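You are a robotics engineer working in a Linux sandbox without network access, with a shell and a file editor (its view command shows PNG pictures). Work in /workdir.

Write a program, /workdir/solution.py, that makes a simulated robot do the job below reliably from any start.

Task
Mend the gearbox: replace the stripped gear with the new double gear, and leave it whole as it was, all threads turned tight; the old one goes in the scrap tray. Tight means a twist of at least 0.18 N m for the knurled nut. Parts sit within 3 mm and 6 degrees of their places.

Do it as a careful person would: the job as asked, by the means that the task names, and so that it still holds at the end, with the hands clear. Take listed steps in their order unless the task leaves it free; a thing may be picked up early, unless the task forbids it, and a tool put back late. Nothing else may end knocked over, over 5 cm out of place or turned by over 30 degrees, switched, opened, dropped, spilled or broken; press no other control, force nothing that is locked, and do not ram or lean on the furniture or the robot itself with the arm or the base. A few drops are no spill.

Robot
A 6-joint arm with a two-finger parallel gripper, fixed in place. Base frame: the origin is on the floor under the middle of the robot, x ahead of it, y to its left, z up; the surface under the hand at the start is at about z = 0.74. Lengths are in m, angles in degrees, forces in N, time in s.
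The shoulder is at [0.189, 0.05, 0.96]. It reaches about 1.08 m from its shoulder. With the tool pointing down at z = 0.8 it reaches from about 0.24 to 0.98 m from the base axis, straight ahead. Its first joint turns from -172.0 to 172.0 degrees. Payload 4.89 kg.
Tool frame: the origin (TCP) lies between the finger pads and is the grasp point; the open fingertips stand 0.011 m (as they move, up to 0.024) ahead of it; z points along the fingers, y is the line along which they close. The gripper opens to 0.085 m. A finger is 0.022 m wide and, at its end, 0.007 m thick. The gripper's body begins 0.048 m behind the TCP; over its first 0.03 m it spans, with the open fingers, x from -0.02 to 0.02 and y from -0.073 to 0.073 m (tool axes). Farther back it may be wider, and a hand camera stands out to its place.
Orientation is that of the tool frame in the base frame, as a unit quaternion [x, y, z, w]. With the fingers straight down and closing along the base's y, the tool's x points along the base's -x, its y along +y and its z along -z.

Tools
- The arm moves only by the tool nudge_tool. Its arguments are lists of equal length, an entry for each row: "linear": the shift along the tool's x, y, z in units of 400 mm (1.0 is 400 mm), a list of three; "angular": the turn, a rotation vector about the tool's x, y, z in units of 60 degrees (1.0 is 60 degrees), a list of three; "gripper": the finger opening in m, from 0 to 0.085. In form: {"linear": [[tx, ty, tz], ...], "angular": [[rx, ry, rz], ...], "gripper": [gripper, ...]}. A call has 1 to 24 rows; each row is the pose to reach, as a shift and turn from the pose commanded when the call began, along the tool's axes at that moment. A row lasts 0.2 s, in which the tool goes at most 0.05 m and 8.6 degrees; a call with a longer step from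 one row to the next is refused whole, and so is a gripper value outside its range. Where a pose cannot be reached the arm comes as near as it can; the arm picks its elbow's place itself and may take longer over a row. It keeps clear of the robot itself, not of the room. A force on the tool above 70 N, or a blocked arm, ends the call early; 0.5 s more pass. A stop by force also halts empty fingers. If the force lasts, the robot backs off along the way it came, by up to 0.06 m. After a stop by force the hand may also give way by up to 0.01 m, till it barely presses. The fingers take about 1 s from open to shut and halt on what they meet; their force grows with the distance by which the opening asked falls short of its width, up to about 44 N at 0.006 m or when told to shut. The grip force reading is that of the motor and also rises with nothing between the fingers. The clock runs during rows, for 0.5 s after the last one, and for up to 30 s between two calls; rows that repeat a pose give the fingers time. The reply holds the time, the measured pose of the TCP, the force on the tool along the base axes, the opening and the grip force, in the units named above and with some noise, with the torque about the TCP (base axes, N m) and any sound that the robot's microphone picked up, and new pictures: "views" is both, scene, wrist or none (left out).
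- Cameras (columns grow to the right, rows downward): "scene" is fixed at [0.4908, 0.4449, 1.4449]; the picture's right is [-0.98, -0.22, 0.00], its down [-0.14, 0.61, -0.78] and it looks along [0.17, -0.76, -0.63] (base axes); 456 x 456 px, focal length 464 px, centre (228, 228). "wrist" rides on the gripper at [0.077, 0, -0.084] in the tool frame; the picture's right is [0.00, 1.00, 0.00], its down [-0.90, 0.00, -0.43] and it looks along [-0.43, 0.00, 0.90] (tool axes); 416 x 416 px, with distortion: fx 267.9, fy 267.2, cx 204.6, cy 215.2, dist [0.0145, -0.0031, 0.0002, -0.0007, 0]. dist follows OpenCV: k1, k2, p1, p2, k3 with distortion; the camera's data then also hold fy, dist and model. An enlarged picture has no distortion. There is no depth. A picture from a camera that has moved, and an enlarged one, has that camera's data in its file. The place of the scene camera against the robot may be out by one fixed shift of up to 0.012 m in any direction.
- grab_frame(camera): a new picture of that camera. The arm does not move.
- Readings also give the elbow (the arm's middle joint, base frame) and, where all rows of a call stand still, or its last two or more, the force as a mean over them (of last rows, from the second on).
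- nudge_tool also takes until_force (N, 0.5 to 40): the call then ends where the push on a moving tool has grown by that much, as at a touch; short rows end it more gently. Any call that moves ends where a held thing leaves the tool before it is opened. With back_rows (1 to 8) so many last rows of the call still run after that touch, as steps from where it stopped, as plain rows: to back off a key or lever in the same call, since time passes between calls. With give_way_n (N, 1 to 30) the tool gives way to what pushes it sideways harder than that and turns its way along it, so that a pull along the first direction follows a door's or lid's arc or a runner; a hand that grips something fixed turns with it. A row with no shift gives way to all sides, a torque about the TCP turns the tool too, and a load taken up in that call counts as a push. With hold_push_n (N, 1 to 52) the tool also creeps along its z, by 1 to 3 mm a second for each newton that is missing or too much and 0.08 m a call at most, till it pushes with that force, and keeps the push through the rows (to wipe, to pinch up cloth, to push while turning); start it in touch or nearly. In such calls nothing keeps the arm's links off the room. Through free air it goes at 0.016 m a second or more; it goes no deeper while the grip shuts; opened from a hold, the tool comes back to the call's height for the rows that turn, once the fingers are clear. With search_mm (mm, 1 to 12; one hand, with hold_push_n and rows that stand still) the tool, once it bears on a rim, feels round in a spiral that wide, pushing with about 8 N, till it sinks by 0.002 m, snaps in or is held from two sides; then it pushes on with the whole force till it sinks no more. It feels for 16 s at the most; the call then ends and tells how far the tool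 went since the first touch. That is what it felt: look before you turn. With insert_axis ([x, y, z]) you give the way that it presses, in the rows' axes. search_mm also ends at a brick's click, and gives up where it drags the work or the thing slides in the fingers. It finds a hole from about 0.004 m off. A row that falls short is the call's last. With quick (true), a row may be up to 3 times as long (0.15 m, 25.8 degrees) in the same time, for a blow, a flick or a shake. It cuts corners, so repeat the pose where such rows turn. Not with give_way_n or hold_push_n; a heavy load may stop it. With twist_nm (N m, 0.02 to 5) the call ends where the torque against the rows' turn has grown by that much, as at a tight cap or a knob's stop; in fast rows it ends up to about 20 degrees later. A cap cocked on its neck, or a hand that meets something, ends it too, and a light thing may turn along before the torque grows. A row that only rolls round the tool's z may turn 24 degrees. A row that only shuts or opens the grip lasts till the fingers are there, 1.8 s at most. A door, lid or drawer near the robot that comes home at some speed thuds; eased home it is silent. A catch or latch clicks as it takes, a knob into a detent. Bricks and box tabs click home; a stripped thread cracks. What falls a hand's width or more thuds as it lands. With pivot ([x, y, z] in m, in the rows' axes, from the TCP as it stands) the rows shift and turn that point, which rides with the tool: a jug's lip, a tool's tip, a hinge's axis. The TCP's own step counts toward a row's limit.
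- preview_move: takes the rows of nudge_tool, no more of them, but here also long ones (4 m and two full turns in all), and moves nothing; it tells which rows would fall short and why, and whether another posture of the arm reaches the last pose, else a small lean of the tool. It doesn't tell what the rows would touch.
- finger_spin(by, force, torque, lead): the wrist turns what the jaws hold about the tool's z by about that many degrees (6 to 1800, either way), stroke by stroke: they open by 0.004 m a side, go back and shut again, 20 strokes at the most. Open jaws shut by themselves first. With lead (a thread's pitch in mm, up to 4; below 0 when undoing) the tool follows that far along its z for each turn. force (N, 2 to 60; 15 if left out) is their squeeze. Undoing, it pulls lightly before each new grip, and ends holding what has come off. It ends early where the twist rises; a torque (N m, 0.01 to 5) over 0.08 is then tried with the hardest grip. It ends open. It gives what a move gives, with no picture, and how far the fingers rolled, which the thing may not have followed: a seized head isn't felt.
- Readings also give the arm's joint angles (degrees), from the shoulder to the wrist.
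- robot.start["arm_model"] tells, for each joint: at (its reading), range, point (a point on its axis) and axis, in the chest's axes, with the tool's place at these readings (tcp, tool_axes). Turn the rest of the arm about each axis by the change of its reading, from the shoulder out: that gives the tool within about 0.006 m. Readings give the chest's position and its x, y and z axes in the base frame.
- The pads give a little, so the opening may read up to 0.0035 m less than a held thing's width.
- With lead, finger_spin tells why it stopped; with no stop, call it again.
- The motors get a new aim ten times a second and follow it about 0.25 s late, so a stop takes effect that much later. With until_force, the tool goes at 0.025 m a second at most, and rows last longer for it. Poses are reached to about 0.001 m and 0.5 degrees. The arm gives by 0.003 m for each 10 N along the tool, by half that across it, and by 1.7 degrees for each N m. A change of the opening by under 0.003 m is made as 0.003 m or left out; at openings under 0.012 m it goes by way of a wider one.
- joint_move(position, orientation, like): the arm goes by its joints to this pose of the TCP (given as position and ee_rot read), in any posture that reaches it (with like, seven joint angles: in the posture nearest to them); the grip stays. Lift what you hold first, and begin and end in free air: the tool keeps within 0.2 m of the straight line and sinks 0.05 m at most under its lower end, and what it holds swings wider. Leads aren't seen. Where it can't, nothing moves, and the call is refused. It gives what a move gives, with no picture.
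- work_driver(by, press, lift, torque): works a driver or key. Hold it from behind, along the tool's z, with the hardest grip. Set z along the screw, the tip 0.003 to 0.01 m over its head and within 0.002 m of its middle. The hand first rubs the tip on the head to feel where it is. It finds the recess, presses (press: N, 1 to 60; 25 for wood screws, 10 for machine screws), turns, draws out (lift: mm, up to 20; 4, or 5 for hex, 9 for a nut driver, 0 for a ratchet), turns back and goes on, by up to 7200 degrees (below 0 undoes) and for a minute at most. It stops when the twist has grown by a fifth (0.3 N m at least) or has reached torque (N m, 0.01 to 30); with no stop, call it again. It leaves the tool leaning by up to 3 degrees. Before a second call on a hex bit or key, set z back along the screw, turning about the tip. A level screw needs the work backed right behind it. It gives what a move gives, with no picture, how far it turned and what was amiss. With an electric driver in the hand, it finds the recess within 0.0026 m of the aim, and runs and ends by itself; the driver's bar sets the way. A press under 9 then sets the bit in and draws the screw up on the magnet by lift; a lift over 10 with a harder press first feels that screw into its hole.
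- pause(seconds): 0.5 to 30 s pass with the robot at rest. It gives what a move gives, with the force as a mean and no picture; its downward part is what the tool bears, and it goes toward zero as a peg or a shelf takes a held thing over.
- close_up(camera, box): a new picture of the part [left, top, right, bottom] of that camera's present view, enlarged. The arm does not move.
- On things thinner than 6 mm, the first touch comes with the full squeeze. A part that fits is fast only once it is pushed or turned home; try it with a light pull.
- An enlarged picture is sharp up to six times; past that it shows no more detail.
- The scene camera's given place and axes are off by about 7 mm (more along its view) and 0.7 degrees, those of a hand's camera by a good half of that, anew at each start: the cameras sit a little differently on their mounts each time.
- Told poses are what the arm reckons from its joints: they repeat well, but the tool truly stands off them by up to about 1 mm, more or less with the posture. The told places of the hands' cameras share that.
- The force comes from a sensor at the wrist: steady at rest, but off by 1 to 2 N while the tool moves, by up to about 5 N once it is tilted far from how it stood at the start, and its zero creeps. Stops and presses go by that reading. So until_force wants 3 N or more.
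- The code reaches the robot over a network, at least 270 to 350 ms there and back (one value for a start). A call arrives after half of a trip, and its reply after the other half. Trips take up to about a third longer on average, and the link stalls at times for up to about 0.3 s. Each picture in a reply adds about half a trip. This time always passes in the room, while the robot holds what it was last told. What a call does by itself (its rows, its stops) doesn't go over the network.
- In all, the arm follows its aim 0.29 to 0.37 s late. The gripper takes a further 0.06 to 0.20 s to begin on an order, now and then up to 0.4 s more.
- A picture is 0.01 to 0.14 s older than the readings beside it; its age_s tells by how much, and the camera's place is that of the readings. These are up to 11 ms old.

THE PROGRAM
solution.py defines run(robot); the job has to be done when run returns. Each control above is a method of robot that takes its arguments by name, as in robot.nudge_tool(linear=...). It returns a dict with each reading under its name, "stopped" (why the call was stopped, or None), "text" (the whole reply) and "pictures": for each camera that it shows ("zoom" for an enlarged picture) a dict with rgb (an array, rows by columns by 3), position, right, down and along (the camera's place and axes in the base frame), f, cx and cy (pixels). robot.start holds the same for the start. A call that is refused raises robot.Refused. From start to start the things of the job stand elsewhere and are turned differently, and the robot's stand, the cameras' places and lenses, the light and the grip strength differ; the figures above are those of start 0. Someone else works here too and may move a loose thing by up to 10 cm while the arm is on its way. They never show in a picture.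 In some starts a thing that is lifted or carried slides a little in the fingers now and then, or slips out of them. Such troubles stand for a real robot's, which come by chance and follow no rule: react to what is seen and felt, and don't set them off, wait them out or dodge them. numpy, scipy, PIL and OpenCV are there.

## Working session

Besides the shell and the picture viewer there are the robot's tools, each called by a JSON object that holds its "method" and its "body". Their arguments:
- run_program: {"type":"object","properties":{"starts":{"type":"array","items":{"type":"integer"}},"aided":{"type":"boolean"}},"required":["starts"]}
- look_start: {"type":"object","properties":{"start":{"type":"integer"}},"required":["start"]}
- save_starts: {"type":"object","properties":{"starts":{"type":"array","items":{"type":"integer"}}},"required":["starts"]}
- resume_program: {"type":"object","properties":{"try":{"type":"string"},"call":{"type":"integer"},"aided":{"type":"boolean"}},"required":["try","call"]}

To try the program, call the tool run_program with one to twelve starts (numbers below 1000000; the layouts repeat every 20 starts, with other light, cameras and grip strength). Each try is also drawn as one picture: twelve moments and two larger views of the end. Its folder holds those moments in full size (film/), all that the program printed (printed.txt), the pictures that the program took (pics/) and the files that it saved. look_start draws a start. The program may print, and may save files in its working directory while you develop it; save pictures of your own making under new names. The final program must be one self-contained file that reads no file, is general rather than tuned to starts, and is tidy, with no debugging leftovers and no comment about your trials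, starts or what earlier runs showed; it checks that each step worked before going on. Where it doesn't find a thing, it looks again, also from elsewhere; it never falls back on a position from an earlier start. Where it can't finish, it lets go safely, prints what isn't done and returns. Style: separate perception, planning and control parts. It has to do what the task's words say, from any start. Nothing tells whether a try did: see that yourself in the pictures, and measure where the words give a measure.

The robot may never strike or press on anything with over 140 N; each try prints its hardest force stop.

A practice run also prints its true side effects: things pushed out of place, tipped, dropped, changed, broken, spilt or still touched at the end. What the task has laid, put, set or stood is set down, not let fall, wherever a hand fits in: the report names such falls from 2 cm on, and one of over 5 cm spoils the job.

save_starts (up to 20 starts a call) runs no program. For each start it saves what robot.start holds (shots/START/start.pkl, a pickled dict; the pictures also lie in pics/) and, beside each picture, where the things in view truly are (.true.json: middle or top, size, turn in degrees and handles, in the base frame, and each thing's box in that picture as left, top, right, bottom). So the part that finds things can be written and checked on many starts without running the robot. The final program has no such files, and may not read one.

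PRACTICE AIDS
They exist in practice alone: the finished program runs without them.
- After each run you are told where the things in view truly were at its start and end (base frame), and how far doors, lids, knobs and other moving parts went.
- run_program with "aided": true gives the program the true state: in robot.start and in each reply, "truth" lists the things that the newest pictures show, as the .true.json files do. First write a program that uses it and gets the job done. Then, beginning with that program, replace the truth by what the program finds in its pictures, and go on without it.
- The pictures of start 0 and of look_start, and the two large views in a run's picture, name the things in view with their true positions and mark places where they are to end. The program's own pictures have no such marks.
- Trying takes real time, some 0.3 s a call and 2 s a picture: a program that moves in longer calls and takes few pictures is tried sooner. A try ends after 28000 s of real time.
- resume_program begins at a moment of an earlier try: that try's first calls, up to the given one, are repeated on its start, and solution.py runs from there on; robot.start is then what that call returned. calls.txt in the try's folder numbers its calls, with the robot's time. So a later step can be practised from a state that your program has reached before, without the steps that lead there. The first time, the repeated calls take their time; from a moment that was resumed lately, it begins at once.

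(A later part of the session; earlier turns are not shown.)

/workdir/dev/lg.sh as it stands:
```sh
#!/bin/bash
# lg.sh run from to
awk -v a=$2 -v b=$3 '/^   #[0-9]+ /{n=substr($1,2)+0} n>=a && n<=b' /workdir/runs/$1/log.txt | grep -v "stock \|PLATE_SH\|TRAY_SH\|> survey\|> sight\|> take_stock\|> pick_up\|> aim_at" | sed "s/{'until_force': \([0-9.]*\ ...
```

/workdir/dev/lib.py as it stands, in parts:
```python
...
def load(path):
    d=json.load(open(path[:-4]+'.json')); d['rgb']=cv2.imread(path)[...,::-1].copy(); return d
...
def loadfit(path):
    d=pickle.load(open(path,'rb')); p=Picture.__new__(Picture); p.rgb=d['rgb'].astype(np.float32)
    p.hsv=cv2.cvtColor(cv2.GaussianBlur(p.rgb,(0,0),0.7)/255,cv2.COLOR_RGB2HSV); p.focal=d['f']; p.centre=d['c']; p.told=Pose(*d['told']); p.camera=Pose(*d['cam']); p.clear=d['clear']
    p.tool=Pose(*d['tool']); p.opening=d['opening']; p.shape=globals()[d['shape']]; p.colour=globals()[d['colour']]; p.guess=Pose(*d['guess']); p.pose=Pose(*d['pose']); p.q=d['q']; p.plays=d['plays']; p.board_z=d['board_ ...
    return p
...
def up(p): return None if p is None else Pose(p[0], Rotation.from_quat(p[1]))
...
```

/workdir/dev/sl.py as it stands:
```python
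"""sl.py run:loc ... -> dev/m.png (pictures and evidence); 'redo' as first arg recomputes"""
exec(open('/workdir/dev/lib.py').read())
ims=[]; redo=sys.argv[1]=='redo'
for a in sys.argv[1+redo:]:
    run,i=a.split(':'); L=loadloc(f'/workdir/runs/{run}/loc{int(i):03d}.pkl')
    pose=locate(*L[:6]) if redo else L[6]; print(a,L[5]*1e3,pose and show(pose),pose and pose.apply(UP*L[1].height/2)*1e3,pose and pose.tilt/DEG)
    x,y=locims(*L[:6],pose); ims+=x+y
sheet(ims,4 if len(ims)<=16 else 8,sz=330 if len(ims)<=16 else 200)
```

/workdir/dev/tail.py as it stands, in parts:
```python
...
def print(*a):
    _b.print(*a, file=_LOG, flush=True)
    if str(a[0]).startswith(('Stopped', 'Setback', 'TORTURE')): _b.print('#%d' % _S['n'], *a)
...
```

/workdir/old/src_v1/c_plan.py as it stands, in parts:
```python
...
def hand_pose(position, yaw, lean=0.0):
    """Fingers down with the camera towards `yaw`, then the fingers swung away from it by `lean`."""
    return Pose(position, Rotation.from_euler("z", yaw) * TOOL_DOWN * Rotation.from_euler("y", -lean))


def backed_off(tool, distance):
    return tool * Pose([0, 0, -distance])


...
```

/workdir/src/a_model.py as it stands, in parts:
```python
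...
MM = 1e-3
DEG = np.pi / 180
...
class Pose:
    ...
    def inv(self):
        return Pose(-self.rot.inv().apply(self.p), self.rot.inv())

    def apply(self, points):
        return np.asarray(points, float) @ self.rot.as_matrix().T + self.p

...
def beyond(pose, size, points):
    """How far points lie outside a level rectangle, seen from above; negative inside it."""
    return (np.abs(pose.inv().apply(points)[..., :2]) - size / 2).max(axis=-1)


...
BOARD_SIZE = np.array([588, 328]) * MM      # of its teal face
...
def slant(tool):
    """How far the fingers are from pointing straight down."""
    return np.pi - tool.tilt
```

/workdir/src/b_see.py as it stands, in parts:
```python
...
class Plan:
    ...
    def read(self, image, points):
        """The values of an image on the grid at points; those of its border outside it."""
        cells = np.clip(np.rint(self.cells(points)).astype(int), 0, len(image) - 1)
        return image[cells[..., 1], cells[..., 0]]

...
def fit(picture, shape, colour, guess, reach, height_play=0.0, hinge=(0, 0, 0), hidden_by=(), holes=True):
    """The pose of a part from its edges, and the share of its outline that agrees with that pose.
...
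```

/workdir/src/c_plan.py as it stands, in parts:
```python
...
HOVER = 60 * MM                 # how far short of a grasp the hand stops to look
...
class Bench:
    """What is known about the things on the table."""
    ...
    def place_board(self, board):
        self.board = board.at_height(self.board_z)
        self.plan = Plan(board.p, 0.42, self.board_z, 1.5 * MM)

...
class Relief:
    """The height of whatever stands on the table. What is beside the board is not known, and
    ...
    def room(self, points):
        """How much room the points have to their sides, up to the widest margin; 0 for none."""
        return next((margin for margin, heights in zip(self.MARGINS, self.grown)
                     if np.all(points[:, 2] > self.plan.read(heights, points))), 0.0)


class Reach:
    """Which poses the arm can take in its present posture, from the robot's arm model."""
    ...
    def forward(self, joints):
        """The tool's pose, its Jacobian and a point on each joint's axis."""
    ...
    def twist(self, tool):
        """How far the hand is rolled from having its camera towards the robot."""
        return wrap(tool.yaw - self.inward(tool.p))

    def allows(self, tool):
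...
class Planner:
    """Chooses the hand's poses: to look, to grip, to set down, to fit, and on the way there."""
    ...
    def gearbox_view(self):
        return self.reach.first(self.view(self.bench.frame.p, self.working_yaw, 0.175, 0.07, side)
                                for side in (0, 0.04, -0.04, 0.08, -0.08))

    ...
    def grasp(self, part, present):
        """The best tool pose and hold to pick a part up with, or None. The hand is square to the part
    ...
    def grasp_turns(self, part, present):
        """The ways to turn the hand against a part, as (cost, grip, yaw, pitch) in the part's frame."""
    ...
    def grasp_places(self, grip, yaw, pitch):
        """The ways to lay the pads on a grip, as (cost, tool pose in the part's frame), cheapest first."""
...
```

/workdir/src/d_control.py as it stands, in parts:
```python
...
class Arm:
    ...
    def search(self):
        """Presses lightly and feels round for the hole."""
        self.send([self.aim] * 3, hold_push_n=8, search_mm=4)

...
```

```bash
cd /workdir && dev/lg.sh 016_start8 135 153 220; echo; dev/lg.sh 016_start1 224 262 200
```

```text
 #136 t761 -> [ 548.1 -546. 866.9] yaw156.1 s0 F[-0.9 0.4 0.4] o39.1 
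 #137 t763 u8.0 -> [ 548.1 -546.1 842.9] yaw156.1 s0 F[-0.8 0.2 0.8] o39.1 
 fit24 #138 DOUBLE_SHAPE GREEN q0.88 [ 548.38 -546.91 749.93] yaw -4.29 tilt 0.0 to 0 | d [-0.16 0.36 0. ]
 #139 t765 -> [ 549. -546.7 843.1] yaw156.1 s0 F[-0.9 0.5 0.6] o39.1 
 grasp [ 548.38 -546.91 783.25] yaw 156.32 tilt 180.0 to 66 slant 0 w 23 [ 0. -0. -33.33] yaw -36.00 tilt 0.0 to 0
 #140 t770 u5.0 -> [ 548.3 -546.8 783.2] yaw156.1 s0 F[-0.7 0.6 0.7] o39.1 
 #141 t772 -> [ 548.3 -546.8 783.2] yaw156.1 s0 F[-0.65 0.52 0.87] o22.8 
 > lift
 #142 t775 u7.0g3 -> [ 548.3 -547. 808. ] yaw156.1 s0 F[-0.9 0.5 -0.4] o22.8 
 TRUE double gear (0.55, -0.548, 0.785) -25.0 0 rel [-2. -0. 23.]
 > check_grip
 fit25 #143 DOUBLE_SHAPE GREEN q0.97 [ 549.47 -547.61 772.18] yaw 120.30 tilt 0.3 to -24 | d [ 1.04 -0.59 -2.55]
 held True [ -1.4 0.14 -35.82] yaw -35.80 tilt 0.2 to -156
 #144 t778 -> [ 548.4 -546.7 876.8] yaw156.1 s0 F[-0.6 0.2 -0.3] o22.8 
 TRUE double gear (0.549, -0.548, 0.853) -25.0 0 rel [-1. -1. 24.]
 #145 t781 -> [ 634.2 -542.6 875.3] yaw91.8 s0 F[-1.2 0.7 0. ] o22.8 
 TRUE double gear (0.634, -0.545, 0.852) -90.0 0 rel [-2. -0. 23.]
 #146 t782 u8.0 -> [ 634.1 -542.9 861.4] yaw91.8 s0 F[-0.7 0.1 0.4] o22.8 
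 TRUE double gear (0.634, -0.545, 0.838) -90.0 0 rel [-2. -0. 23.]
 > check_grip
 fit26 #147 DOUBLE_SHAPE GREEN q0.97 [ 633.44 -544.29 825.68] yaw 55.97 tilt 0.3 to 76 | d [-0.57 0.11 0.09]
 fit27 #147 DOUBLE_SHAPE GREEN q0.97 [ 633.44 -544.35 825.59] yaw 55.97 tilt 0.3 to 75 | d [ 0. -0.06 0. ]
 held True [ -1.33 0.7 -35.82] yaw -35.81 tilt 0.2 to -34
 > slide_on new double gear 
 #148 t784 -> [ 634.1 -543. 861.5] yaw91.8 s0 F[-0.5 0.3 0.2] o22.8 
 #149 t786 u8.0 -> [ 634.6 -542.1 860.5] yaw91.8 s0 F[-0.4 0.3 0.4] o22.8 
 TRUE double gear (0.635, -0.544, 0.837) -90.0 0 rel [-2. 0. 24.]
 #150 t791 u7.0g2 -> [ 635. -544.4 825.8] yaw91.7 s0 F[-1.3 -0.4 0.2] o22.8 
 TRUE double gear (0.635, -0.546, 0.802) -90.0 1 rel [-1. -0. 24.]
 #151 t793 u7.0g2 -> [ 635. -544.1 821.3] yaw91.7 s1 F[-2.5 -1.7 3.7] o22.8 
 TRUE double gear (0.635, -0.546, 0.798) -90.0 1 rel [-2. -0. 23.]
 > lift
 #152 t798 u7.0g3 -> [ 635.1 -543.9 865.9] yaw91.7 s0 F[-0.8 0.6 -0.7] o22.8 
 TRUE double gear (0.635, -0.546, 0.843) -90.0 1 rel [-2. -0. 23.]
Setback: the new double gear does not go down on its seat.
 > set_down 
 #153 t799 -> [ 635.2 -543.9 876.6] yaw91.7 s0 F[-1. 0.5 -0.5] o22.8 
 TRUE double gear (0.635, -0.546, 0.853) -90.0 1 rel [-2. -0. 24.]

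 #224 t1055 -> [ 443. -633.1 867.7] yaw105.0 s0 F[ 0.13 -0.28 1.21] o33.7 
 TRUE knurled nut (0.457, -0.655, 0.757) -164.0 180 
TORTURE drop knurled nut from 90 mm rel [83. 9.]
Setback: the part has left the fingers.
 #225 t1056 -> [ 433.6 -558.5 876.4] yaw89.8 s0 F[ 0.4 -0.4 1.1] o84.7 
 #227 t1061 -> [ 431.5 -552.9 1136.9] yaw179.9 s0 F[ 0.9 -0.3 1.4] o84.7 
 > find knurled nut
 #229 t1063 -> [ 431.5 -552.9 1136.8] yaw179.9 s0 F[ 0.9 -0.1 1.2] o84.7 
 > inspect knurled nut 
 #231 t1067 -> [ 475.4 -611.9 1006.5] yaw83.1 s0 F[ 0.3 -0.3 1.7] o84.7 
 #232 t1071 -> [ 520. -671. 876.5] yaw-14.0 s0 F[ 0.2 -0.2 1.3] o84.7 
 #234 t1075 -> [ 471.7 -590.7 877.3] yaw76.0 s0 F[ 0.3 -0.8 1.2] o84.7 
 #236 t1080 -> [ 390.3 -639.8 876.5] yaw166.0 s0 F[ 0.7 -0.1 1.3] o84.7 
 #238 t1084 -> [ 439.5 -720. 876.3] yaw-104.1 s0 F[ 0.4 -0.5 1.1] o84.7 
 loc2 #239 NUT_SHAPE near [ 455.07 -655.21 760.73] -> [ 455.61 -654.72 764.35] yaw -77.25 tilt 179.2 to -77 mid [ 455.63 -654.81 757.35] (1.4 s)
 = True
 > put_on knurled nut
 #240 t1102 -> [ 450.6 -699.5 872. ] yaw179.4 s15 F[ 0.7 -1. 1.1] o42.5 
 #241 t1105 -> [ 461.3 -679.6 867.6] yaw102.7 s15 F[0.1 0.3 0.8] o42.5 
 #242 t1107 u8.0 -> [ 461.3 -679.2 834.8] yaw102.7 s15 F[ 0.3 -1. 0.5] o42.5 
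 grasp [ 457.64 -663.69 777.24] yaw 102.75 tilt 164.7 to 103 slant 15 w 26 [ 5.48 -0. -14.85] yaw 180.00 tilt 164.0 to -180
 #243 t1112 u5.0 -> [ 457.8 -663.3 777. ] yaw102.7 s15 F[ 0.1 -0.4 0.7] o42.5 
 #244 t1114 -> [ 457.3 -664. 777.8] yaw102.7 s15 F[0.36 0. 1.19] o25.9 
 TRUE knurled nut (0.456, -0.655, 0.757) -164.0 179 rel [ 3. 1. 22.]
 > lift
 #245 t1117 u7.0g3 -> [ 457.7 -663.6 801.9] yaw102.7 s15 F[ 0.3 -0.6 0.5] o25.9 
 TRUE knurled nut (0.456, -0.655, 0.781) -164.0 179 rel [ 3. 0. 22.]
 > set_down 
 #246 t1120 -> [ 457.4 -663.5 873.2] yaw102.7 s15 F[ 0.7 -0.4 0. ] o25.9 
 TRUE knurled nut (0.456, -0.655, 0.853) -164.0 179 rel [ 3. 1. 22.]
 #247 t1122 -> [ 457.5 -663.7 873.3] yaw102.8 s0 F[ 0.6 -0.4 0.4] o25.9 
 TRUE knurled nut (0.457, -0.66, 0.851) -164.0 165 rel [ 4. 0. 22.]
 #248 t1125 -> [ 528. -702.4 873.2] yaw-179.8 s0 F[ 0.9 -0.4 0.7] o25.9 
 TRUE knurled nut (0.525, -0.702, 0.851) -87.0 165 rel [ 3. 0. 22.]
 #249 t1128 -> [ 528.1 -702.6 873.5] yaw179.5 s60 F[1. 0.3 1.7] o25.9 
 TRUE knurled nut (0.546, -0.702, 0.859) -90.0 105 rel [ 4. 1. 23.]
 #250 t1130 u8.0 -> [ 528.4 -702.5 844.1] yaw179.6 s60 F[0.9 0.1 1.3] o25.9 
 TRUE knurled nut (0.546, -0.702, 0.83) -90.0 105 rel [ 3. 1. 22.]
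 #251 t1132 u4.0 -> [ 527.6 -702. 816.6] yaw179.5 s60 F[0.1 0. 1.7] o25.9 
 TRUE knurled nut (0.545, -0.702, 0.802) -90.0 105 rel [ 4. 0. 22.]
 #252 t1136 u4.0 -> [ 527.8 -702.2 795.3] yaw-179.8 s60 F[0.9 0.1 2.1] o25.9 
 TRUE knurled nut (0.545, -0.702, 0.781) -89.0 105 rel [ 4. 0. 22.]
 #253 t1138 -> [ 528. -701.6 844.5] yaw-179.8 s60 F[0.6 0.1 1.3] o25.9 
 TRUE knurled nut (0.546, -0.701, 0.83) -89.0 105 rel [ 4. 0. 23.]
Setback: the knurled nut found no level place.
 > set_down 
 #254 t1140 -> [ 528. -701.6 872.9] yaw-179.8 s60 F[ 0.7 -0.1 1.7] o25.9 
 TRUE knurled nut (0.546, -0.701, 0.859) -89.0 105 rel [ 3. 0. 23.]
 #255 t1143 -> [ 528.4 -701.7 872.9] yaw-180.0 s0 F[ 0.7 -0.7 1.3] o25.9 
 TRUE knurled nut (0.526, -0.701, 0.851) -87.0 165 rel [ 2. 1. 22.]
 #256 t1145 -> [ 446.7 -719.7 873.3] yaw-150.2 s0 F[ 1.1 -0.5 0.7] o25.9 
 TRUE knurled nut (0.444, -0.721, 0.851) -57.0 165 rel [ 3. 0. 22.]
 #257 t1148 -> [ 447. -720.5 873. ] yaw-150.0 s60 F[0.5 1.1 1.2] o25.9 
 TRUE knurled nut (0.462, -0.712, 0.859) -60.0 105 rel [ 3. -0. 22.]
 #258 t1150 u8.0 -> [ 446.6 -719.9 844.4] yaw-150.0 s60 F[0. 0.3 1.4] o25.9 
 TRUE knurled nut (0.462, -0.711, 0.83) -60.0 105 rel [ 4. 0. 23.]
 #259 t1153 u4.0 -> [ 447. -719.7 816.1] yaw-150.0 s60 F[0.1 0.6 1.5] o25.9 
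 TRUE knurled nut (0.462, -0.711, 0.802) -60.0 105 rel [ 3. 0. 22.]
 #260 t1156 u4.0 -> [ 447.5 -720.4 795.3] yaw-150.0 s60 F[0.4 0.7 1.3] o25.9 
 TRUE knurled nut (0.463, -0.711, 0.781) -60.0 105 rel [ 3. 0. 23.]
 #261 t1158 -> [ 447.3 -720. 844.5] yaw-150.3 s60 F[0.4 0.3 1.1] o25.9 
 TRUE knurled nut (0.463, -0.711, 0.83) -60.0 104 rel [ 4. 0. 23.]
Setback: the knurled nut found no level place.
 > set_down 
 #262 t1160 -> [ 447.2 -720.2 873. ] yaw-150.3 s60 F[-0.2 0.3 1.2] o25.9 
 TRUE knurled nut (0.463, -0.711, 0.859) -60.0 104 rel [ 3. 0. 23.]
```

```bash
cd /workdir && cat > dev/pl.py <<'EOF'
"""helpers: planner from a saved state; exec this"""
exec(open('/workdir/dev/lib.py').read()); exec(open('/workdir/src/c_plan.py').read())
import glob
def bench_of(st):
    b=Bench(); b.board_z=st['z']; board,b.frame,b.tray,_=map(up,st['poses']); b.place_board(board); b.fixtures=[np.array(f) for f in st['fixtures']]
    for p,(s,q,last,t) in zip(b.parts,st['parts']): p.seated=s; p.pose=up(q)
    b.bare=beyond(b.board,BOARD_SIZE,b.plan.points)<0
    return b
def planner_of(run,b):
    s0=eval(open(f'/workdir/runs/{run}/start0.txt').read()); return Planner(b,Reach(s0),up(s0['camera']))
def sh(b,pl,t): return '%s y%.0f s%.0f tw%.0f'%((t.p-b.frame.p)*1e3,t.yaw/DEG,slant(t)/DEG,pl.reach.twist(t)/DEG)
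def lean_of(t): return -np.arcsin(t.rot.apply([1,0,0])[2])/DEG
EOF
cat > dev/t8.py <<'EOF'
exec(open('/workdir/dev/pl.py').read())
run='016_start1'; d=pickle.load(open(f'/workdir/runs/{run}/loc002.pkl','rb')); b=bench_of(d['state']); pl=planner_of(run,b)
nut=b.nuts[0]; nut.pose=up(d['pose']); print(b.frame.p, pl.reach.base)
now=pl.gearbox_view()
t,h=pl.grasp(nut,now); print(sh(b,pl,t),lean_of(t))
relief=Relief(b,nut)
for cost,grip,yaw,pitch in sorted(pl.grasp_turns(nut,now),key=lambda o:o[0])[:400:8]:
    hv=nut.pose*backed_off(hand_pose([0,0,0],yaw,pitch),HOVER)
    P=pl.grasp_places(grip,yaw,pitch)
    rooms=[relief.room((nut.pose*p).apply(pl.hands[grip])) for _,p in P]
    print('%.1f yaw %.0f pitch %.0f lean %.0f'%(cost,yaw/DEG,pitch/DEG,lean_of(hv)),pl.reach.allows(hv),len(P),max(rooms or [0]))
j=pl.reach.rest; print(pl.reach.forward(j)[2]-pl.reach.tool.p)
EOF
python3 dev/t8.py
```

```text
[ 0.43 -0.55  0.79] [ 0.06 -0.    0.96]
[  24.05 -113.4    -8.49] y103 s15 tw-18 -15.250000000000034
26.2 yaw 0 pitch 120 lean -59 False 47 0.005
27.4 yaw 30 pitch 124 lean -55 False 47 0.0
28.5 yaw 330 pitch 128 lean -51 False 47 0.0
29.4 yaw 90 pitch 128 lean -52 True 47 0.0
30.0 yaw 300 pitch 132 lean -48 False 47 0.0
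30.6 yaw 330 pitch 136 lean -43 False 47 0.0
31.5 yaw 90 pitch 136 lean -44 True 47 0.0
32.1 yaw 300 pitch 140 lean -40 False 47 0.0
32.5 yaw 270 pitch 140 lean -40 True 47 0.0
33.0 yaw 240 pitch -120 lean 60 True 47 0.0
33.3 yaw 150 pitch 140 lean -41 True 47 0.0
33.6 yaw 270 pitch 144 lean -36 True 48 0.0
34.0 yaw 240 pitch -124 lean 56 True 47 0.0
34.4 yaw 150 pitch 144 lean -37 True 48 0.0
34.6 yaw 270 pitch 148 lean -32 True 48 0.0
35.0 yaw 240 pitch -128 lean 52 True 47 0.0
35.4 yaw 150 pitch 148 lean -33 True 48 0.0
35.7 yaw 270 pitch 152 lean -28 True 48 0.0
36.1 yaw 240 pitch -132 lean 48 True 47 0.0
36.5 yaw 150 pitch 152 lean -29 True 48 0.0
36.7 yaw 270 pitch 156 lean -24 True 48 0.0
37.1 yaw 240 pitch -136 lean 44 True 47 0.0
37.5 yaw 150 pitch 156 lean -25 True 48 0.0
37.8 yaw 270 pitch 160 lean -20 True 48 0.0
38.2 yaw 240 pitch -140 lean 40 True 47 0.0
38.6 yaw 150 pitch 160 lean -21 True 48 0.0
38.8 yaw 270 pitch 164 lean -16 True 49 0.0
39.2 yaw 240 pitch -144 lean 36 True 48 0.0
39.6 yaw 150 pitch 164 lean -17 True 49 0.0
39.9 yaw 270 pitch 168 lean -12 True 49 0.0
40.3 yaw 240 pitch -148 lean 32 True 48 0.0
40.7 yaw 150 pitch 168 lean -13 True 49 0.0
40.9 yaw 270 pitch 172 lean -8 True 49 0.0
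41.3 yaw 240 pitch -152 lean 28 True 48 0.0
41.7 yaw 150 pitch 172 lean -9 True 49 0.0
42.0 yaw 270 pitch -156 lean 24 True 48 0.0
42.6 yaw 300 pitch -160 lean 20 True 48 0.0
43.0 yaw 90 pitch -160 lean 20 True 48 0.0
43.8 yaw 150 pitch -160 lean 19 True 48 0.0
44.4 yaw 120 pitch -164 lean 16 True 49 0.0
45.1 yaw 90 pitch -168 lean 12 True 49 0.0
45.9 yaw 150 pitch -168 lean 11 True 49 0.0
46.5 yaw 120 pitch -172 lean 8 True 49 0.0
47.2 yaw 90 pitch -176 lean 4 True 49 0.0
48.0 yaw 150 pitch -176 lean 3 True 49 0.0015
49.1 yaw 210 pitch -180 lean -1 True 49 0.0
[[ 0.02  0.5  -0.16]
 [ 0.15  0.46 -0.16]
 [ 0.02  0.51  0.27]
 [-0.09  0.13  0.24]
 [ 0.03  0.1   0.24]
 [-0.    0.    0.14]]
```

```bash
cd /workdir && cat > dev/t9.py <<'EOF'
exec(open('/workdir/dev/lib.py').read())
import glob,re
from multiprocessing import Pool
items=[]
for run in sorted(glob.glob('/workdir/runs/01[56]_*')):
    L=open(run+'/log.txt').read().split('\n'); first=True
    for i,l in enumerate(L):
        if '> pick_up' in l: first=True
        if '> check_grip' in l:
            m=[re.search(r'fit(\d+) ',x) for x in L[i+1:i+4]]; m=[x for x in m if x]
            if m and first: items.append((run,int(m[0].group(1))))
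            first=False
def one(a):
    run,i=a; p=loadfit(f'{run}/fit{i:03d}.pkl'); h=p.tool.rot.apply([0,1,0])
    a,qa=fit(p,p.shape,p.colour,p.guess,5*MM,0,h); b,qb=fit(p,p.shape,p.colour,p.guess,5*MM,3*MM,h)
    R=hand_pose([0,0,0],0).rot*p.tool.rot.inv()
    return p.name,run[-10:],i,R.apply(a.p-p.guess.p)*1e3,qa,R.apply(b.p-p.guess.p)*1e3,qb
if __name__=='__main__':
    res=Pool(8).map(one,items)
    for n in sorted({r[0] for r in res}):
        rr=[r for r in res if r[0]==n]; A=np.array([r[3] for r in rr]); B=np.array([r[5] for r in rr])
        print(n,len(rr),'fixed',np.median(A,0),A.std(0),'free',np.median(B,0),B.std(0))
        if len(sys.argv)>1:
            for r in rr: print('  ',r[1],r[2],r[3],'%.2f'%r[4],r[5],'%.2f'%r[6])
EOF
nproc; OMP_NUM_THREADS=1 python3 dev/t9.py v
```

```text
2
BRIDGE_SHAPE 17 fixed [0.02 0.48 0.  ] [0.25 0.49 0.  ] free [-0.04  0.47 -0.15] [0.27 0.5  0.33]
   15_start13 35 [0.34 0.19 0.  ] 0.91 [ 0.33  0.19 -0.03] 0.91
   15_start13 42 [-0.43  0.94  0.  ] 0.92 [-0.26  0.95  0.35] 0.94
   15_start13 49 [ 0.23  0.56 -0.  ] 0.91 [ 0.14  0.55 -0.33] 0.91
   15_start14 32 [0.01 0.36 0.  ] 0.98 [0.12 0.36 0.48] 0.95
   015_start3 32 [ 0.02  0.62 -0.  ] 0.93 [-0.03  0.63 -0.15] 0.95
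   015_start3 37 [-0.07 -0.23  0.  ] 0.94 [-0.1  -0.23 -0.11] 0.94
   015_start4 32 [0.13 0.59 0.  ] 0.94 [-0.09  0.58 -0.76] 0.94
   016_start0 44 [-0.21 -0.02 -0.  ] 0.91 [-0.3  -0.03 -0.37] 0.91
   016_start1 33 [ 0.56  0.93 -0.  ] 0.93 [ 0.51  0.93 -0.16] 0.94
   16_start10 40 [ 0.09 -0.18  0.  ] 0.92 [ 0.24 -0.19  0.34] 0.93
   16_start11 49 [ 0.12 -0.86  0.  ] 0.94 [ 0.19 -0.86  0.18] 0.91
   16_start15 59 [-0.37  0.48 -0.  ] 0.93 [-0.44  0.47 -0.31] 0.94
   16_start16 37 [-0.   -0.18  0.  ] 0.90 [-0.07 -0.19 -0.34] 0.91
   016_start2 35 [ 0.09  0.73 -0.01] 0.91 [-0.04  0.75 -0.43] 0.94
   016_start5 54 [0.37 0.75 0.  ] 0.91 [0.61 0.75 0.44] 0.93
   016_start7 36 [-0.03  0.28  0.  ] 0.94 [-0.07  0.28 -0.05] 0.95
   016_start9 33 [-0.12  1.01  0.  ] 0.93 [-0.19  1.01 -0.18] 0.94
DOUBLE_SHAPE 25 fixed [ 0.07  0.06 -0.  ] [0.29 0.56 0.  ] free [-0.73 -0.01 -1.33] [0.39 0.56 0.66]
   15_start13 16 [-0.18  0.96 -0.  ] 0.98 [-0.67  0.92 -0.82] 0.98
   15_start14 16 [ 0.29  0.49 -0.  ] 0.98 [ 0.11  0.49 -0.31] 0.96
   015_start3 16 [-0.05 -0.33 -0.  ] 0.98 [-0.54 -0.32 -0.83] 0.97
   015_start4 16 [ 0.65 -0.08 -0.  ] 0.92 [-0.31 -0.09 -1.51] 0.95
   016_start0 16 [ 0.19 -0.73  0.  ] 0.98 [-0.6  -0.73 -1.32] 0.96
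   016_start0 23 [-0.07 -0.62  0.  ] 0.95 [-0.67 -0.62 -1.  ] 0.98
   016_start1 16 [-0.03 -0.01  0.  ] 0.99 [-0.64 -0.01 -1.07] 0.97
   16_start10 19 [ 0.26 -0.44  0.  ] 0.98 [-0.22 -0.42 -0.83] 0.96
   16_start11 22 [ 0.1  -0.21  0.  ] 0.98 [-0.46 -0.2  -0.94] 0.96
   16_start11 30 [ 0.12  0.41 -0.  ] 0.98 [-0.21  0.42 -0.57] 0.97
   16_start15 41 [ 0.33  1.77 -0.  ] 0.92 [-0.51  1.7  -1.44] 0.94
   16_start16 16 [-0.14 -0.73 -0.  ] 0.97 [-0.76 -0.77 -0.99] 0.96
   016_start2 19 [-0.05  0.17 -0.  ] 0.98 [-0.81  0.09 -1.37] 0.95
   016_start5 23 [-0.45  0.25  0.  ] 0.98 [-0.81  0.25 -0.55] 0.97
   016_start6 19 [-0.16  0.61  0.  ] 0.93 [-1.13  0.62 -1.56] 0.96
   016_start7 19 [ 0.07  0.97 -0.  ] 0.95 [-0.73  0.98 -1.33] 0.97
   016_start8 25 [ 0.4   0.18 -0.  ] 0.84 [-1.2   0.12 -2.55] 0.98
   016_start8 32 [0.43 0.02 0.  ] 0.85 [-0.98 -0.03 -2.31] 0.95
   016_start8 37 [ 0.54  0.68 -0.  ] 0.89 [-0.73  0.62 -2.1 ] 0.95
   016_start8 44 [ 0.5  -0.06  0.  ] 0.87 [-0.76 -0.11 -2.1 ] 0.97
   016_start8 51 [-0.15  0.1  -0.  ] 0.85 [-1.53  0.05 -2.27] 0.95
   016_start8 58 [-0.21 -0.19  0.  ] 0.89 [-1.41 -0.24 -1.95] 0.96
   016_start8 68 [ 0.71  0.06 -0.  ] 0.83 [-0.8  -0.01 -2.52] 0.97
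   016_start8 75 [-0.01  0.14  0.  ] 0.83 [-1.46  0.09 -2.38] 0.96
   016_start9 16 [ 0.07 -0.34 -0.  ] 0.99 [-0.51 -0.31 -0.97] 0.97
NUT_SHAPE 26 fixed [0.04 0.08 0.  ] [0.47 0.64 0.  ] free [0.55 0.07 0.75] [0.43 0.64 0.33]
   15_start13 57 [-0.16  1.05  0.  ] 0.92 [0.38 1.09 0.7 ] 0.92
   15_start13 64 [-0.47  0.64 -0.  ] 0.92 [0.22 0.7  0.85] 0.94
   15_start14 40 [-0.05  0.55  0.  ] 0.96 [0.95 0.56 1.3 ] 0.96
   15_start14 47 [-0.4   0.48  0.  ] 0.98 [0.85 0.49 1.6 ] 0.98
   015_start3 47 [ 0.04 -0.43  0.  ] 0.90 [ 0.38 -0.44  0.44] 0.90
   015_start3 54 [ 0.61 -0.78  0.  ] 0.96 [ 1.05 -0.8   0.57] 0.96
   016_start0 52 [-0.47 -0.57 -0.  ] 0.96 [-0.02 -0.57  0.59] 0.96
   016_start0 59 [-0.14 -0.38 -0.  ] 0.98 [ 0.21 -0.38  0.45] 0.98
   016_start1 41 [ 0.11 -0.23  0.  ] 0.98 [ 0.67 -0.23  0.78] 1.00
   016_start1 49 [ 0.2   0.07 -0.  ] 0.98 [0.81 0.06 0.89] 0.98
   16_start10 48 [ 0.04 -0.11  0.  ] 0.98 [ 0.82 -0.13  1.02] 1.00
   16_start10 55 [0.38 0.1  0.  ] 0.98 [1.16 0.08 1.06] 0.98
   16_start11 57 [0.13 0.2  0.  ] 0.98 [0.57 0.19 0.59] 0.98
   16_start11 64 [ 0.05  0.13 -0.  ] 0.98 [0.98 0.11 1.27] 1.00
   16_start15 68 [ 0.04  1.51 -0.01] 0.90 [0.48 1.53 0.57] 0.92
   16_start15 76 [ 0.08  1.69 -0.  ] 0.94 [0.49 1.72 0.56] 0.94
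   16_start16 45 [-0.56 -0.6   0.  ] 0.96 [ 0.2  -0.57  0.95] 0.96
   16_start16 52 [-0.24 -0.62  0.  ] 1.00 [ 0.8  -0.58  1.31] 1.00
   016_start2 43 [ 0.05 -0.57  0.  ] 1.00 [ 0.55 -0.52  0.72] 1.00
   016_start5 67 [-0.77  0.    0.  ] 1.00 [ 0.54 -0.02  1.65] 1.00
   016_start5 81 [-0.44 -0.03 -0.  ] 0.96 [ 0.48 -0.03  1.14] 1.00
   016_start7 45 [-0.25  0.71 -0.  ] 0.92 [0.27 0.69 0.68] 0.92
   016_start7 53 [0.07 1.01 0.  ] 0.94 [0.53 1.   0.6 ] 0.94
   016_start7 59 [1.75 0.43 0.  ] 0.86 [2.24 0.42 0.63] 0.88
   016_start9 41 [-0.24  0.16 -0.  ] 1.00 [0.29 0.15 0.72] 1.00
   016_start9 48 [ 0.22  0.02 -0.  ] 1.00 [ 0.95 -0.01  0.98] 1.00
OUTPUT_SHAPE 23 fixed [-0.08  0.    0.  ] [0.3  0.64 0.  ] free [-0.51  0.   -0.84] [0.32 0.64 0.37]
   15_start13 24 [0.   0.29 0.  ] 0.91 [-0.55  0.25 -0.9 ] 0.94
   15_start14 24 [-0.14  0.88  0.  ] 0.97 [-0.4   0.88 -0.47] 0.96
   015_start3 24 [-0.28 -0.8  -0.  ] 0.98 [-0.6  -0.79 -0.6 ] 0.99
   015_start4 24 [ 0.11 -0.5   0.  ] 0.95 [-0.54 -0.49 -0.99] 0.91
   016_start0 31 [-0.34 -0.77  0.  ] 0.95 [-0.78 -0.78 -0.78] 0.97
   016_start0 36 [ 0.71 -0.33 -0.  ] 0.95 [ 0.11 -0.34 -1.11] 0.97
   016_start1 25 [-0.15  0.   -0.  ] 0.93 [-0.87  0.   -1.32] 0.97
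   16_start10 27 [-0.08 -0.61 -0.  ] 0.96 [-0.48 -0.6  -0.74] 0.98
   16_start10 32 [0.52 0.54 0.  ] 0.98 [ 0.22  0.54 -0.56] 0.98
   16_start11 38 [-0.08 -0.44  0.  ] 0.98 [-0.32 -0.44 -0.45] 0.97
   16_start15 50 [0.24 1.67 0.01] 0.91 [-0.42  1.62 -1.22] 0.94
   16_start16 24 [ 0.24 -0.87 -0.  ] 0.98 [-0.07 -0.89 -0.54] 0.95
   16_start16 29 [-0.06 -0.43  0.  ] 0.93 [-0.57 -0.47 -0.91] 0.96
   016_start2 27 [-0.04 -0.58  0.  ] 0.94 [-0.48 -0.63 -0.86] 0.98
   016_start5 31 [-0.03  0.22  0.  ] 0.98 [-0.18  0.22 -0.25] 0.98
   016_start5 40 [-0.54 -0.36 -0.  ] 0.97 [-0.51 -0.35  0.05] 0.96
   016_start5 45 [ 0.02  0.12 -0.  ] 0.97 [-0.07  0.12 -0.15] 0.96
   016_start6 27 [-0.24  0.56 -0.  ] 0.93 [-0.85  0.56 -1.03] 0.93
   016_start6 32 [ 0.42  0.06 -0.  ] 0.93 [-0.33  0.07 -1.29] 0.98
   016_start6 37 [-0.13  0.49  0.  ] 0.92 [-0.95  0.48 -1.39] 0.98
   016_start6 43 [-0.32  0.46  0.  ] 0.96 [-0.75  0.47 -0.75] 0.96
   016_start7 27 [-0.33  1.04  0.01] 0.97 [-0.98  1.07 -1.09] 0.98
   016_start9 25 [-0.38 -0.16  0.  ] 0.96 [-0.84 -0.13 -0.84] 0.98
```

```bash
cd /workdir && dev/lg.sh 016_start2 275 316 200; grep -n "loc[0-9]" runs/016_start2/log.txt | cut -c1-200
```

```text
 #275 t1045 u7.0g3 -> [ 493.3 -434.7 798.4] yaw124.5 s57 F[ 1.3 -1.3 -1.8] o26.0 
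 TRUE knurled nut (0.487, -0.426, 0.782) -78.0 180 rel [-8. -0. 18.]
 > set_down 
 #276 t1047 -> [ 493. -434.2 874.3] yaw124.5 s57 F[ 1.4 -1.6 -1.9] o26.0 
 TRUE knurled nut (0.487, -0.425, 0.857) -78.0 180 rel [-8. 0. 19.]
 #277 t1050 -> [ 493. -434.9 874.5] yaw124.7 s7 F[ 0.45 -0.27 -0.73] o33.2 heard: thud
 TRUE knurled nut (0.513, -0.465, 0.763) -70.0 147 
TORTURE drop knurled nut from 100 mm rel [ -64. -140.]
Setback: the part has left the fingers.
 #278 t1052 -> [ 633.4 -506. 874.6] yaw89.9 s0 F[ 0.3 0. -0.4] o85.1 
 #280 t1057 -> [ 628.4 -498.6 1134.9] yaw-179.9 s0 F[ 1. 0. -1.5] o85.1 
 > find knurled nut
 #282 t1059 -> [ 628.4 -498.6 1134.8] yaw-179.9 s0 F[ 0.9 -0.3 -1.5] o85.1 
 > inspect knurled nut 
 #284 t1063 -> [ 603.8 -480.6 1004.7] yaw89.6 s0 F[ 0.5 0.4 -0.2] o85.1 
 #285 t1067 -> [ 580.2 -463.3 874.8] yaw-0.5 s0 F[ 0.7 0.1 -0.4] o85.1 
 #287 t1071 -> [ 512.6 -394.7 875.2] yaw89.4 s0 F[ 1.1 -0.5 -0.9] o85.1 
 #289 t1075 -> [ 444.4 -462. 874.9] yaw179.2 s0 F[ 1. -0.3 -0.9] o85.1 
 #291 t1079 -> [ 512. -530. 875.1] yaw-90.8 s0 F[ 0.5 0.2 -1.1] o85.1 
 loc3 #292 NUT_SHAPE near [ 512.2 -461.97 760.13] -> [ 512.95 -461.11 750.18] yaw -4.50 tilt 6.0 to 176 mid [ 512.22 -461.05 757.14] (1.3 s)
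 = True
 > put_on knurled nut
 #293 t1099 -> [ 513. -459.2 866.9] yaw-94.5 s8 F[ 0.5 -0.4 -0.8] o42.5 
 #294 t1101 u8.0 -> [ 513.1 -459.5 835.7] yaw-94.6 s8 F[ 0.9 -0.3 0.1] o42.5 
 fit51 #295 NUT_SHAPE BLACK q0.39 [ 511.8 -462.04 750.13] yaw 0.00 tilt 0.0 to 0 | d [-0.15 0.06 0. ]
Setback: the knurled nut does not lie where it did.
 #296 t1103 -> [ 513.1 -459.4 866.9] yaw-94.5 s8 F[ 1. -0.3 -0.9] o42.5 
 #297 t1107 -> [ 573.2 -482.9 870.4] yaw178.1 s0 F[ 0.4 -0.2 -0.4] o85.1 
 #298 t1110 -> [ 633.3 -506.8 874.8] yaw89.9 s0 F[ 0.3 0.2 -1. ] o85.1 
 #300 t1114 -> [ 628.6 -498.2 1135.5] yaw180.0 s0 F[ 0.4 0.2 -1. ] o85.1 
 > find knurled nut
 #302 t1116 -> [ 628.6 -498.2 1135.5] yaw179.9 s0 F[ 0.3 0.1 -1. ] o85.1 
 > inspect knurled nut 
 #304 t1121 -> [ 604.1 -480.3 1004.9] yaw89.7 s0 F[ 0.5 0.2 -0.4] o85.1 
 #305 t1124 -> [ 580.8 -462.6 875.4] yaw-0.7 s0 F[ 0.6 -0.4 -0.3] o85.1 
 #307 t1128 -> [ 513.4 -395.3 874.5] yaw89.4 s0 F[ 0.1 0.3 -0.2] o85.1 
 #309 t1133 -> [ 445.6 -462.2 874.6] yaw179.4 s0 F[0.1 0.6 0. ] o85.1 
 #311 t1137 -> [ 512.9 -529.7 874.9] yaw-90.5 s0 F[-0.1 0.6 -0.5] o85.1 
 loc4 #312 NUT_SHAPE near [ 512.71 -462.05 760.13] -> [ 513.16 -461.2 750.19] yaw -15.00 tilt 6.7 to 165 mid [ 512.37 -460.99 757.14] (1.5 s)
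 = True
 > put_on knurled nut
 #313 t1148 -> [ 510.8 -470. 867. ] yaw-105.0 s0 F[ 0.3 -0.6 -0.8] o42.5 
 #314 t1151 u8.0 -> [ 510.9 -470.2 836.5] yaw-105.0 s0 F[ 0.7 -0.1 -0.1] o42.5 
 fit54 #315 NUT_SHAPE BLACK q0.46 [ 511.71 -462.88 750.13] yaw 0.00 tilt 0.0 to 0 | d [-0.45 -1.68 0. ]
Setback: the knurled nut does not lie where it did.
 #316 t1153 -> [ 510.7 -470.1 866.9] yaw-105.0 s0 F[ 1. -0.1 -0.8] o42.5 
477:    loc1 #220 NUT_SHAPE near [ 724.42 -453.6   760.13] -> [ 725.36 -454.55  764.  ] yaw 91.50 tilt 178.7 to 92 mid [ 725.35 -454.39  757.  ] (1.4 s)
578:    loc2 #269 NUT_SHAPE near [ 486.01 -424.05  760.13] -> [ 486.4  -424.5   763.63] yaw 94.50 tilt 179.5 to 95 mid [ 486.39 -424.44  756.63] (1.2 s)
618:    loc3 #292 NUT_SHAPE near [ 512.2  -461.97  760.13] -> [ 512.95 -461.11  750.18] yaw -4.50 tilt 6.0 to 176 mid [ 512.22 -461.05  757.14] (1.3 s)
647:    loc4 #312 NUT_SHAPE near [ 512.71 -462.05  760.13] -> [ 513.16 -461.2   750.19] yaw -15.00 tilt 6.7 to 165 mid [ 512.37 -460.99  757.14] (1.5 s)
676:    loc5 #332 NUT_SHAPE near [ 512.97 -461.45  760.13] -> [ 512.95 -461.1   750.18] yaw -12.75 tilt 6.0 to 167 mid [ 512.23 -460.93  757.14] (1.6 s)
705:    loc6 #352 NUT_SHAPE near [ 514.9  -461.23  760.13] -> [ 513.03 -461.21  750.18] yaw 1.50 tilt 6.0 to -178 mid [ 512.3  -461.23  757.14] (1.0 s)
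738:    loc7 #375 NUT_SHAPE near [ 513.65 -461.38  760.13] -> [ 512.77 -461.52  750.18] yaw -48.75 tilt 6.0 to 131 mid [ 512.29 -460.97  757.14] (1.0 s)
767:    loc8 #395 NUT_SHAPE near [ 513.11 -461.56  760.13] -> [ 512.9  -461.23  750.18] yaw -14.25 tilt 6.0 to 166 mid [ 512.19 -461.05  757.14] (0.9 s)
796:    loc9 #415 NUT_SHAPE near [ 513.57 -461.7   760.13] -> [ 513.16 -461.52  750.19] yaw -32.25 tilt 6.8 to 148 mid [ 512.46 -461.08  757.14] (1.0 s)
```

```bash
cd /workdir && python3 dev/sl.py 016_start2:3 016_start2:4; grep TRUE runs/016_start2/log.txt | tail -3
```

```text
016_start2:3 [ 512.2  -461.97  760.13] [ 512.95 -461.11  750.18] yaw -4.50 tilt [-5.97  0.47] [ 512.22 -461.05  757.14] 5.9999999999999645
016_start2:4 [ 512.71 -462.05  760.13] [ 513.16 -461.2   750.19] yaw -15.00 tilt [-6.5   1.74] [ 512.37 -460.99  757.14] 6.749999999999948
      TRUE knurled nut (0.487, -0.426, 0.782) -78.0 180 rel [-8. -0. 18.]
      TRUE knurled nut (0.487, -0.425, 0.857) -78.0 180 rel [-8.  0. 19.]
      TRUE knurled nut (0.513, -0.465, 0.763) -70.0 147 
```

View /workdir/dev/m.png

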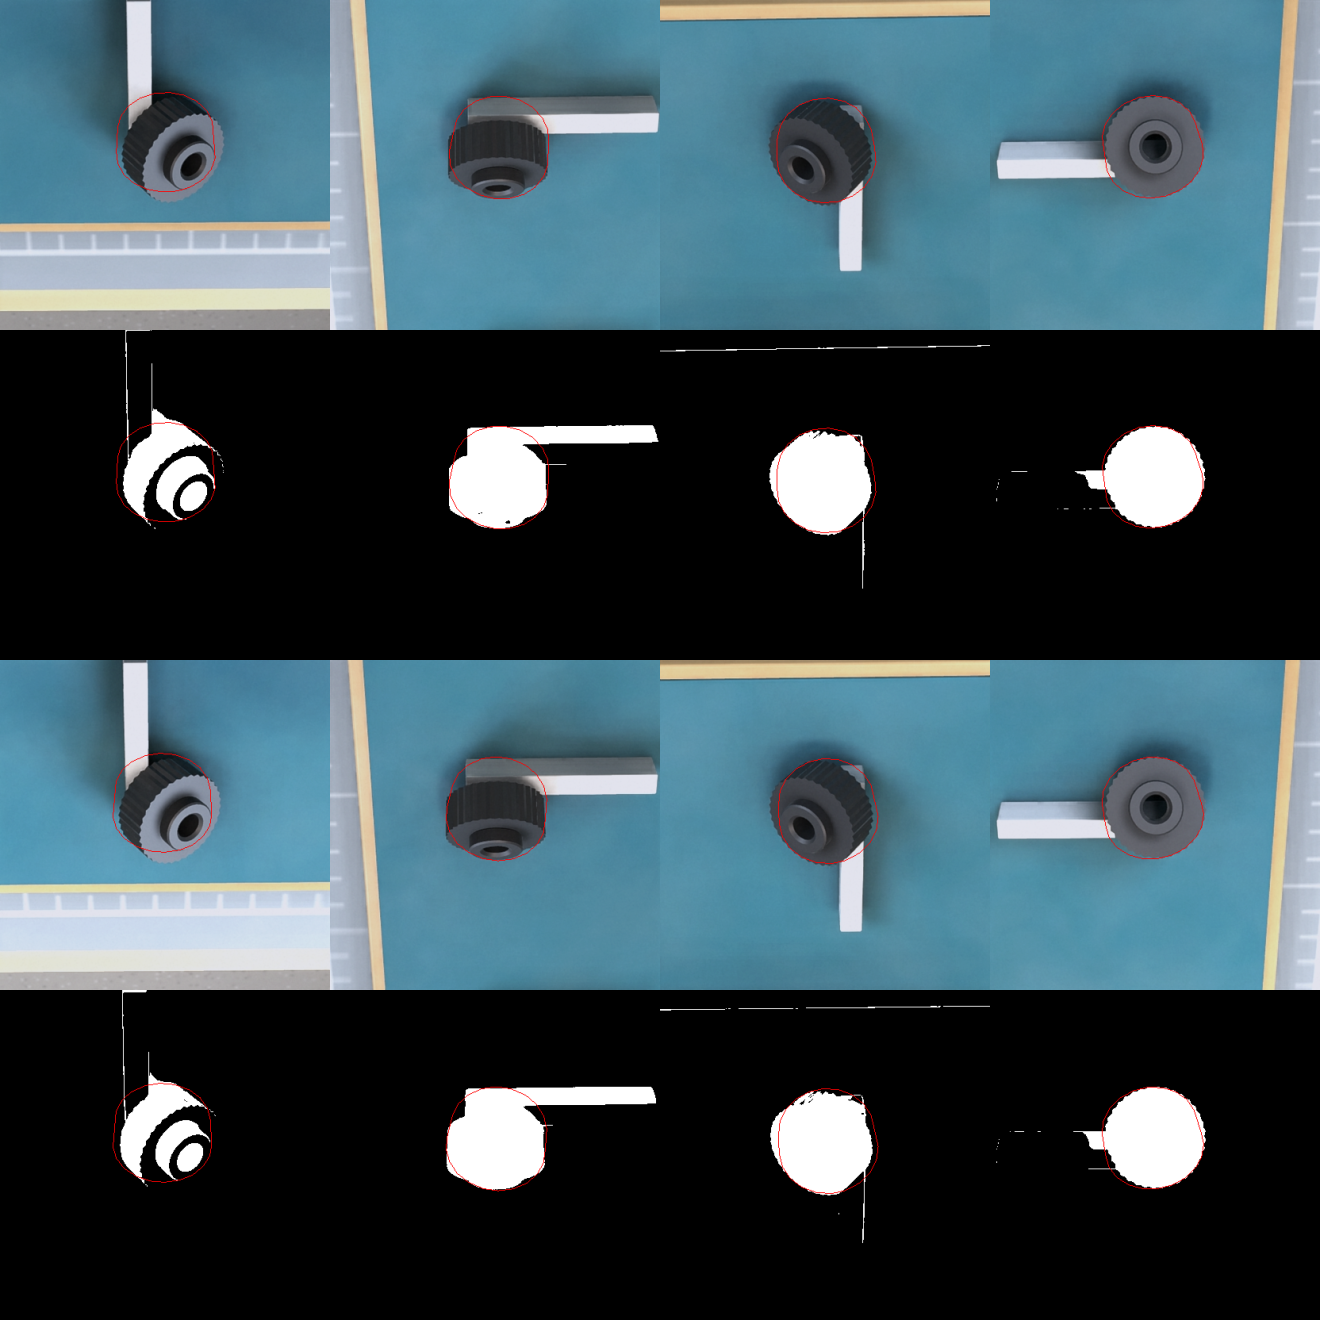

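```bash
cd /workdir && for r in runs/01[456]_*; do grep -H -B7 -A1 "left the tool" $r/log.txt | grep -v "TRUE\|stock\|fit[0-9]" | sed "s/.*start\([0-9]*\).log.txt./\1 /; s/{'until_force': \([0-9.]*\)}/u\1/; s/  */ /g" | cut -c1-170; done | head -70
```

```text
6 > park
6 > set_down 
6 #48 t524 nudge -> [ 635.4 -476.8 868.7] yaw-79.6 F[-0.8 0. -0.4] Tz0.01 o25.9 
6 #49 t527 nudge -> [ 581.1 -472.4 868.2] yaw-174.7 F[ 0.1 -0.4 -0.2] Tz0.01 o25.9 
6 #50 t530 nudge -> [ 540.7 -469.3 867.9] yaw114.8 F[-0.5 -0.1 -0.1] Tz0.02 o0.0 stopped in row 9: the held thing left the tool; the commanded pose is now the measured on
--
6 > park
6 > set_down 
6 #77 t604 nudge -> [ 634.8 -583. 875.5] yaw90.2 F[-1. -0.3 -0.7] Tz0.01 o13.9 
6 #78 t606 nudge -> [ 736.5 -552.1 875.4] yaw90.2 F[-1.2 -0.5 0.4] Tz0.02 o13.9 
6 #79 t608 nudge -> [ 736.7 -552.3 820.2] yaw90.2 F[-1.3 -0.1 0.3] Tz0.02 o0.0 stopped in row 4: the held thing left the tool; the commanded pose is now the measured one
--
6 #213 t1063 nudge -> [ 526.3 -553. 822. ] yaw149.6 F[-0.4 -0.3 0.2] Tz0.00 o42.5 
6 #214 t1067 nudge u5.0 -> [ 527. -552.8 777.4] yaw149.6 F[-0.6 -0.2 -0.3] Tz0.01 o42.5 
6 #215 t1069 nudge -> [ 526.9 -552.8 777.4] yaw149.6 F[-0.4 -0.14 0.04] Tz0.01 o25.9 
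6 #216 t1072 nudge -> [ 527.2 -552.4 801.8] yaw149.6 F[-0.9 -0.2 -0.7] Tz0.00 o25.9 
6 > sight_gearbox
6 #217 t1073 nudge -> [ 526.9 -552.3 865.6] yaw149.6 F[-0.8 -0.3 -0.6] Tz0.00 o0.0 stopped in row 4: the held thing left the tool; the commanded pose is now the measured 
3 > lift
3 #163 t791 nudge {'until_force': 7.0, 'give_way_n': 3} -> [ 754.2 -432.4 800.1] yaw90.1 s0 F[-0.6 -0.1 0.8] Tz-0.05 o27.9 
3 > check_grip
3 held True [ 0.53 0.67 -24.89] yaw -179.91 tilt 0.3 to -101
3 #165 t794 nudge -> [ 754.3 -431.9 866.6] yaw90.1 s0 F[ 0.1 -0.1 0.8] Tz-0.03 o0.0 stopped in row 5: the held thing left the tool; the commanded pose is now the measured
5 > lift
5 #167 t813 nudge {'until_force': 7.0, 'give_way_n': 3} -> [ 448.2 -654. 809.2] yaw179.4 s0 F[ 0. -0.1 -0.3] Tz0.00 o14.1 
5 > check_grip
5 held True [ 0.17 0.22 -35.17] yaw -179.93 tilt 0.0 to 179
5 #169 t815 nudge -> [ 448.4 -654. 876.2] yaw179.4 s0 F[0.1 1. 0.4] Tz-0.01 o0.0 stopped in row 5: the held thing left the tool; the commanded pose is now the measured on
```

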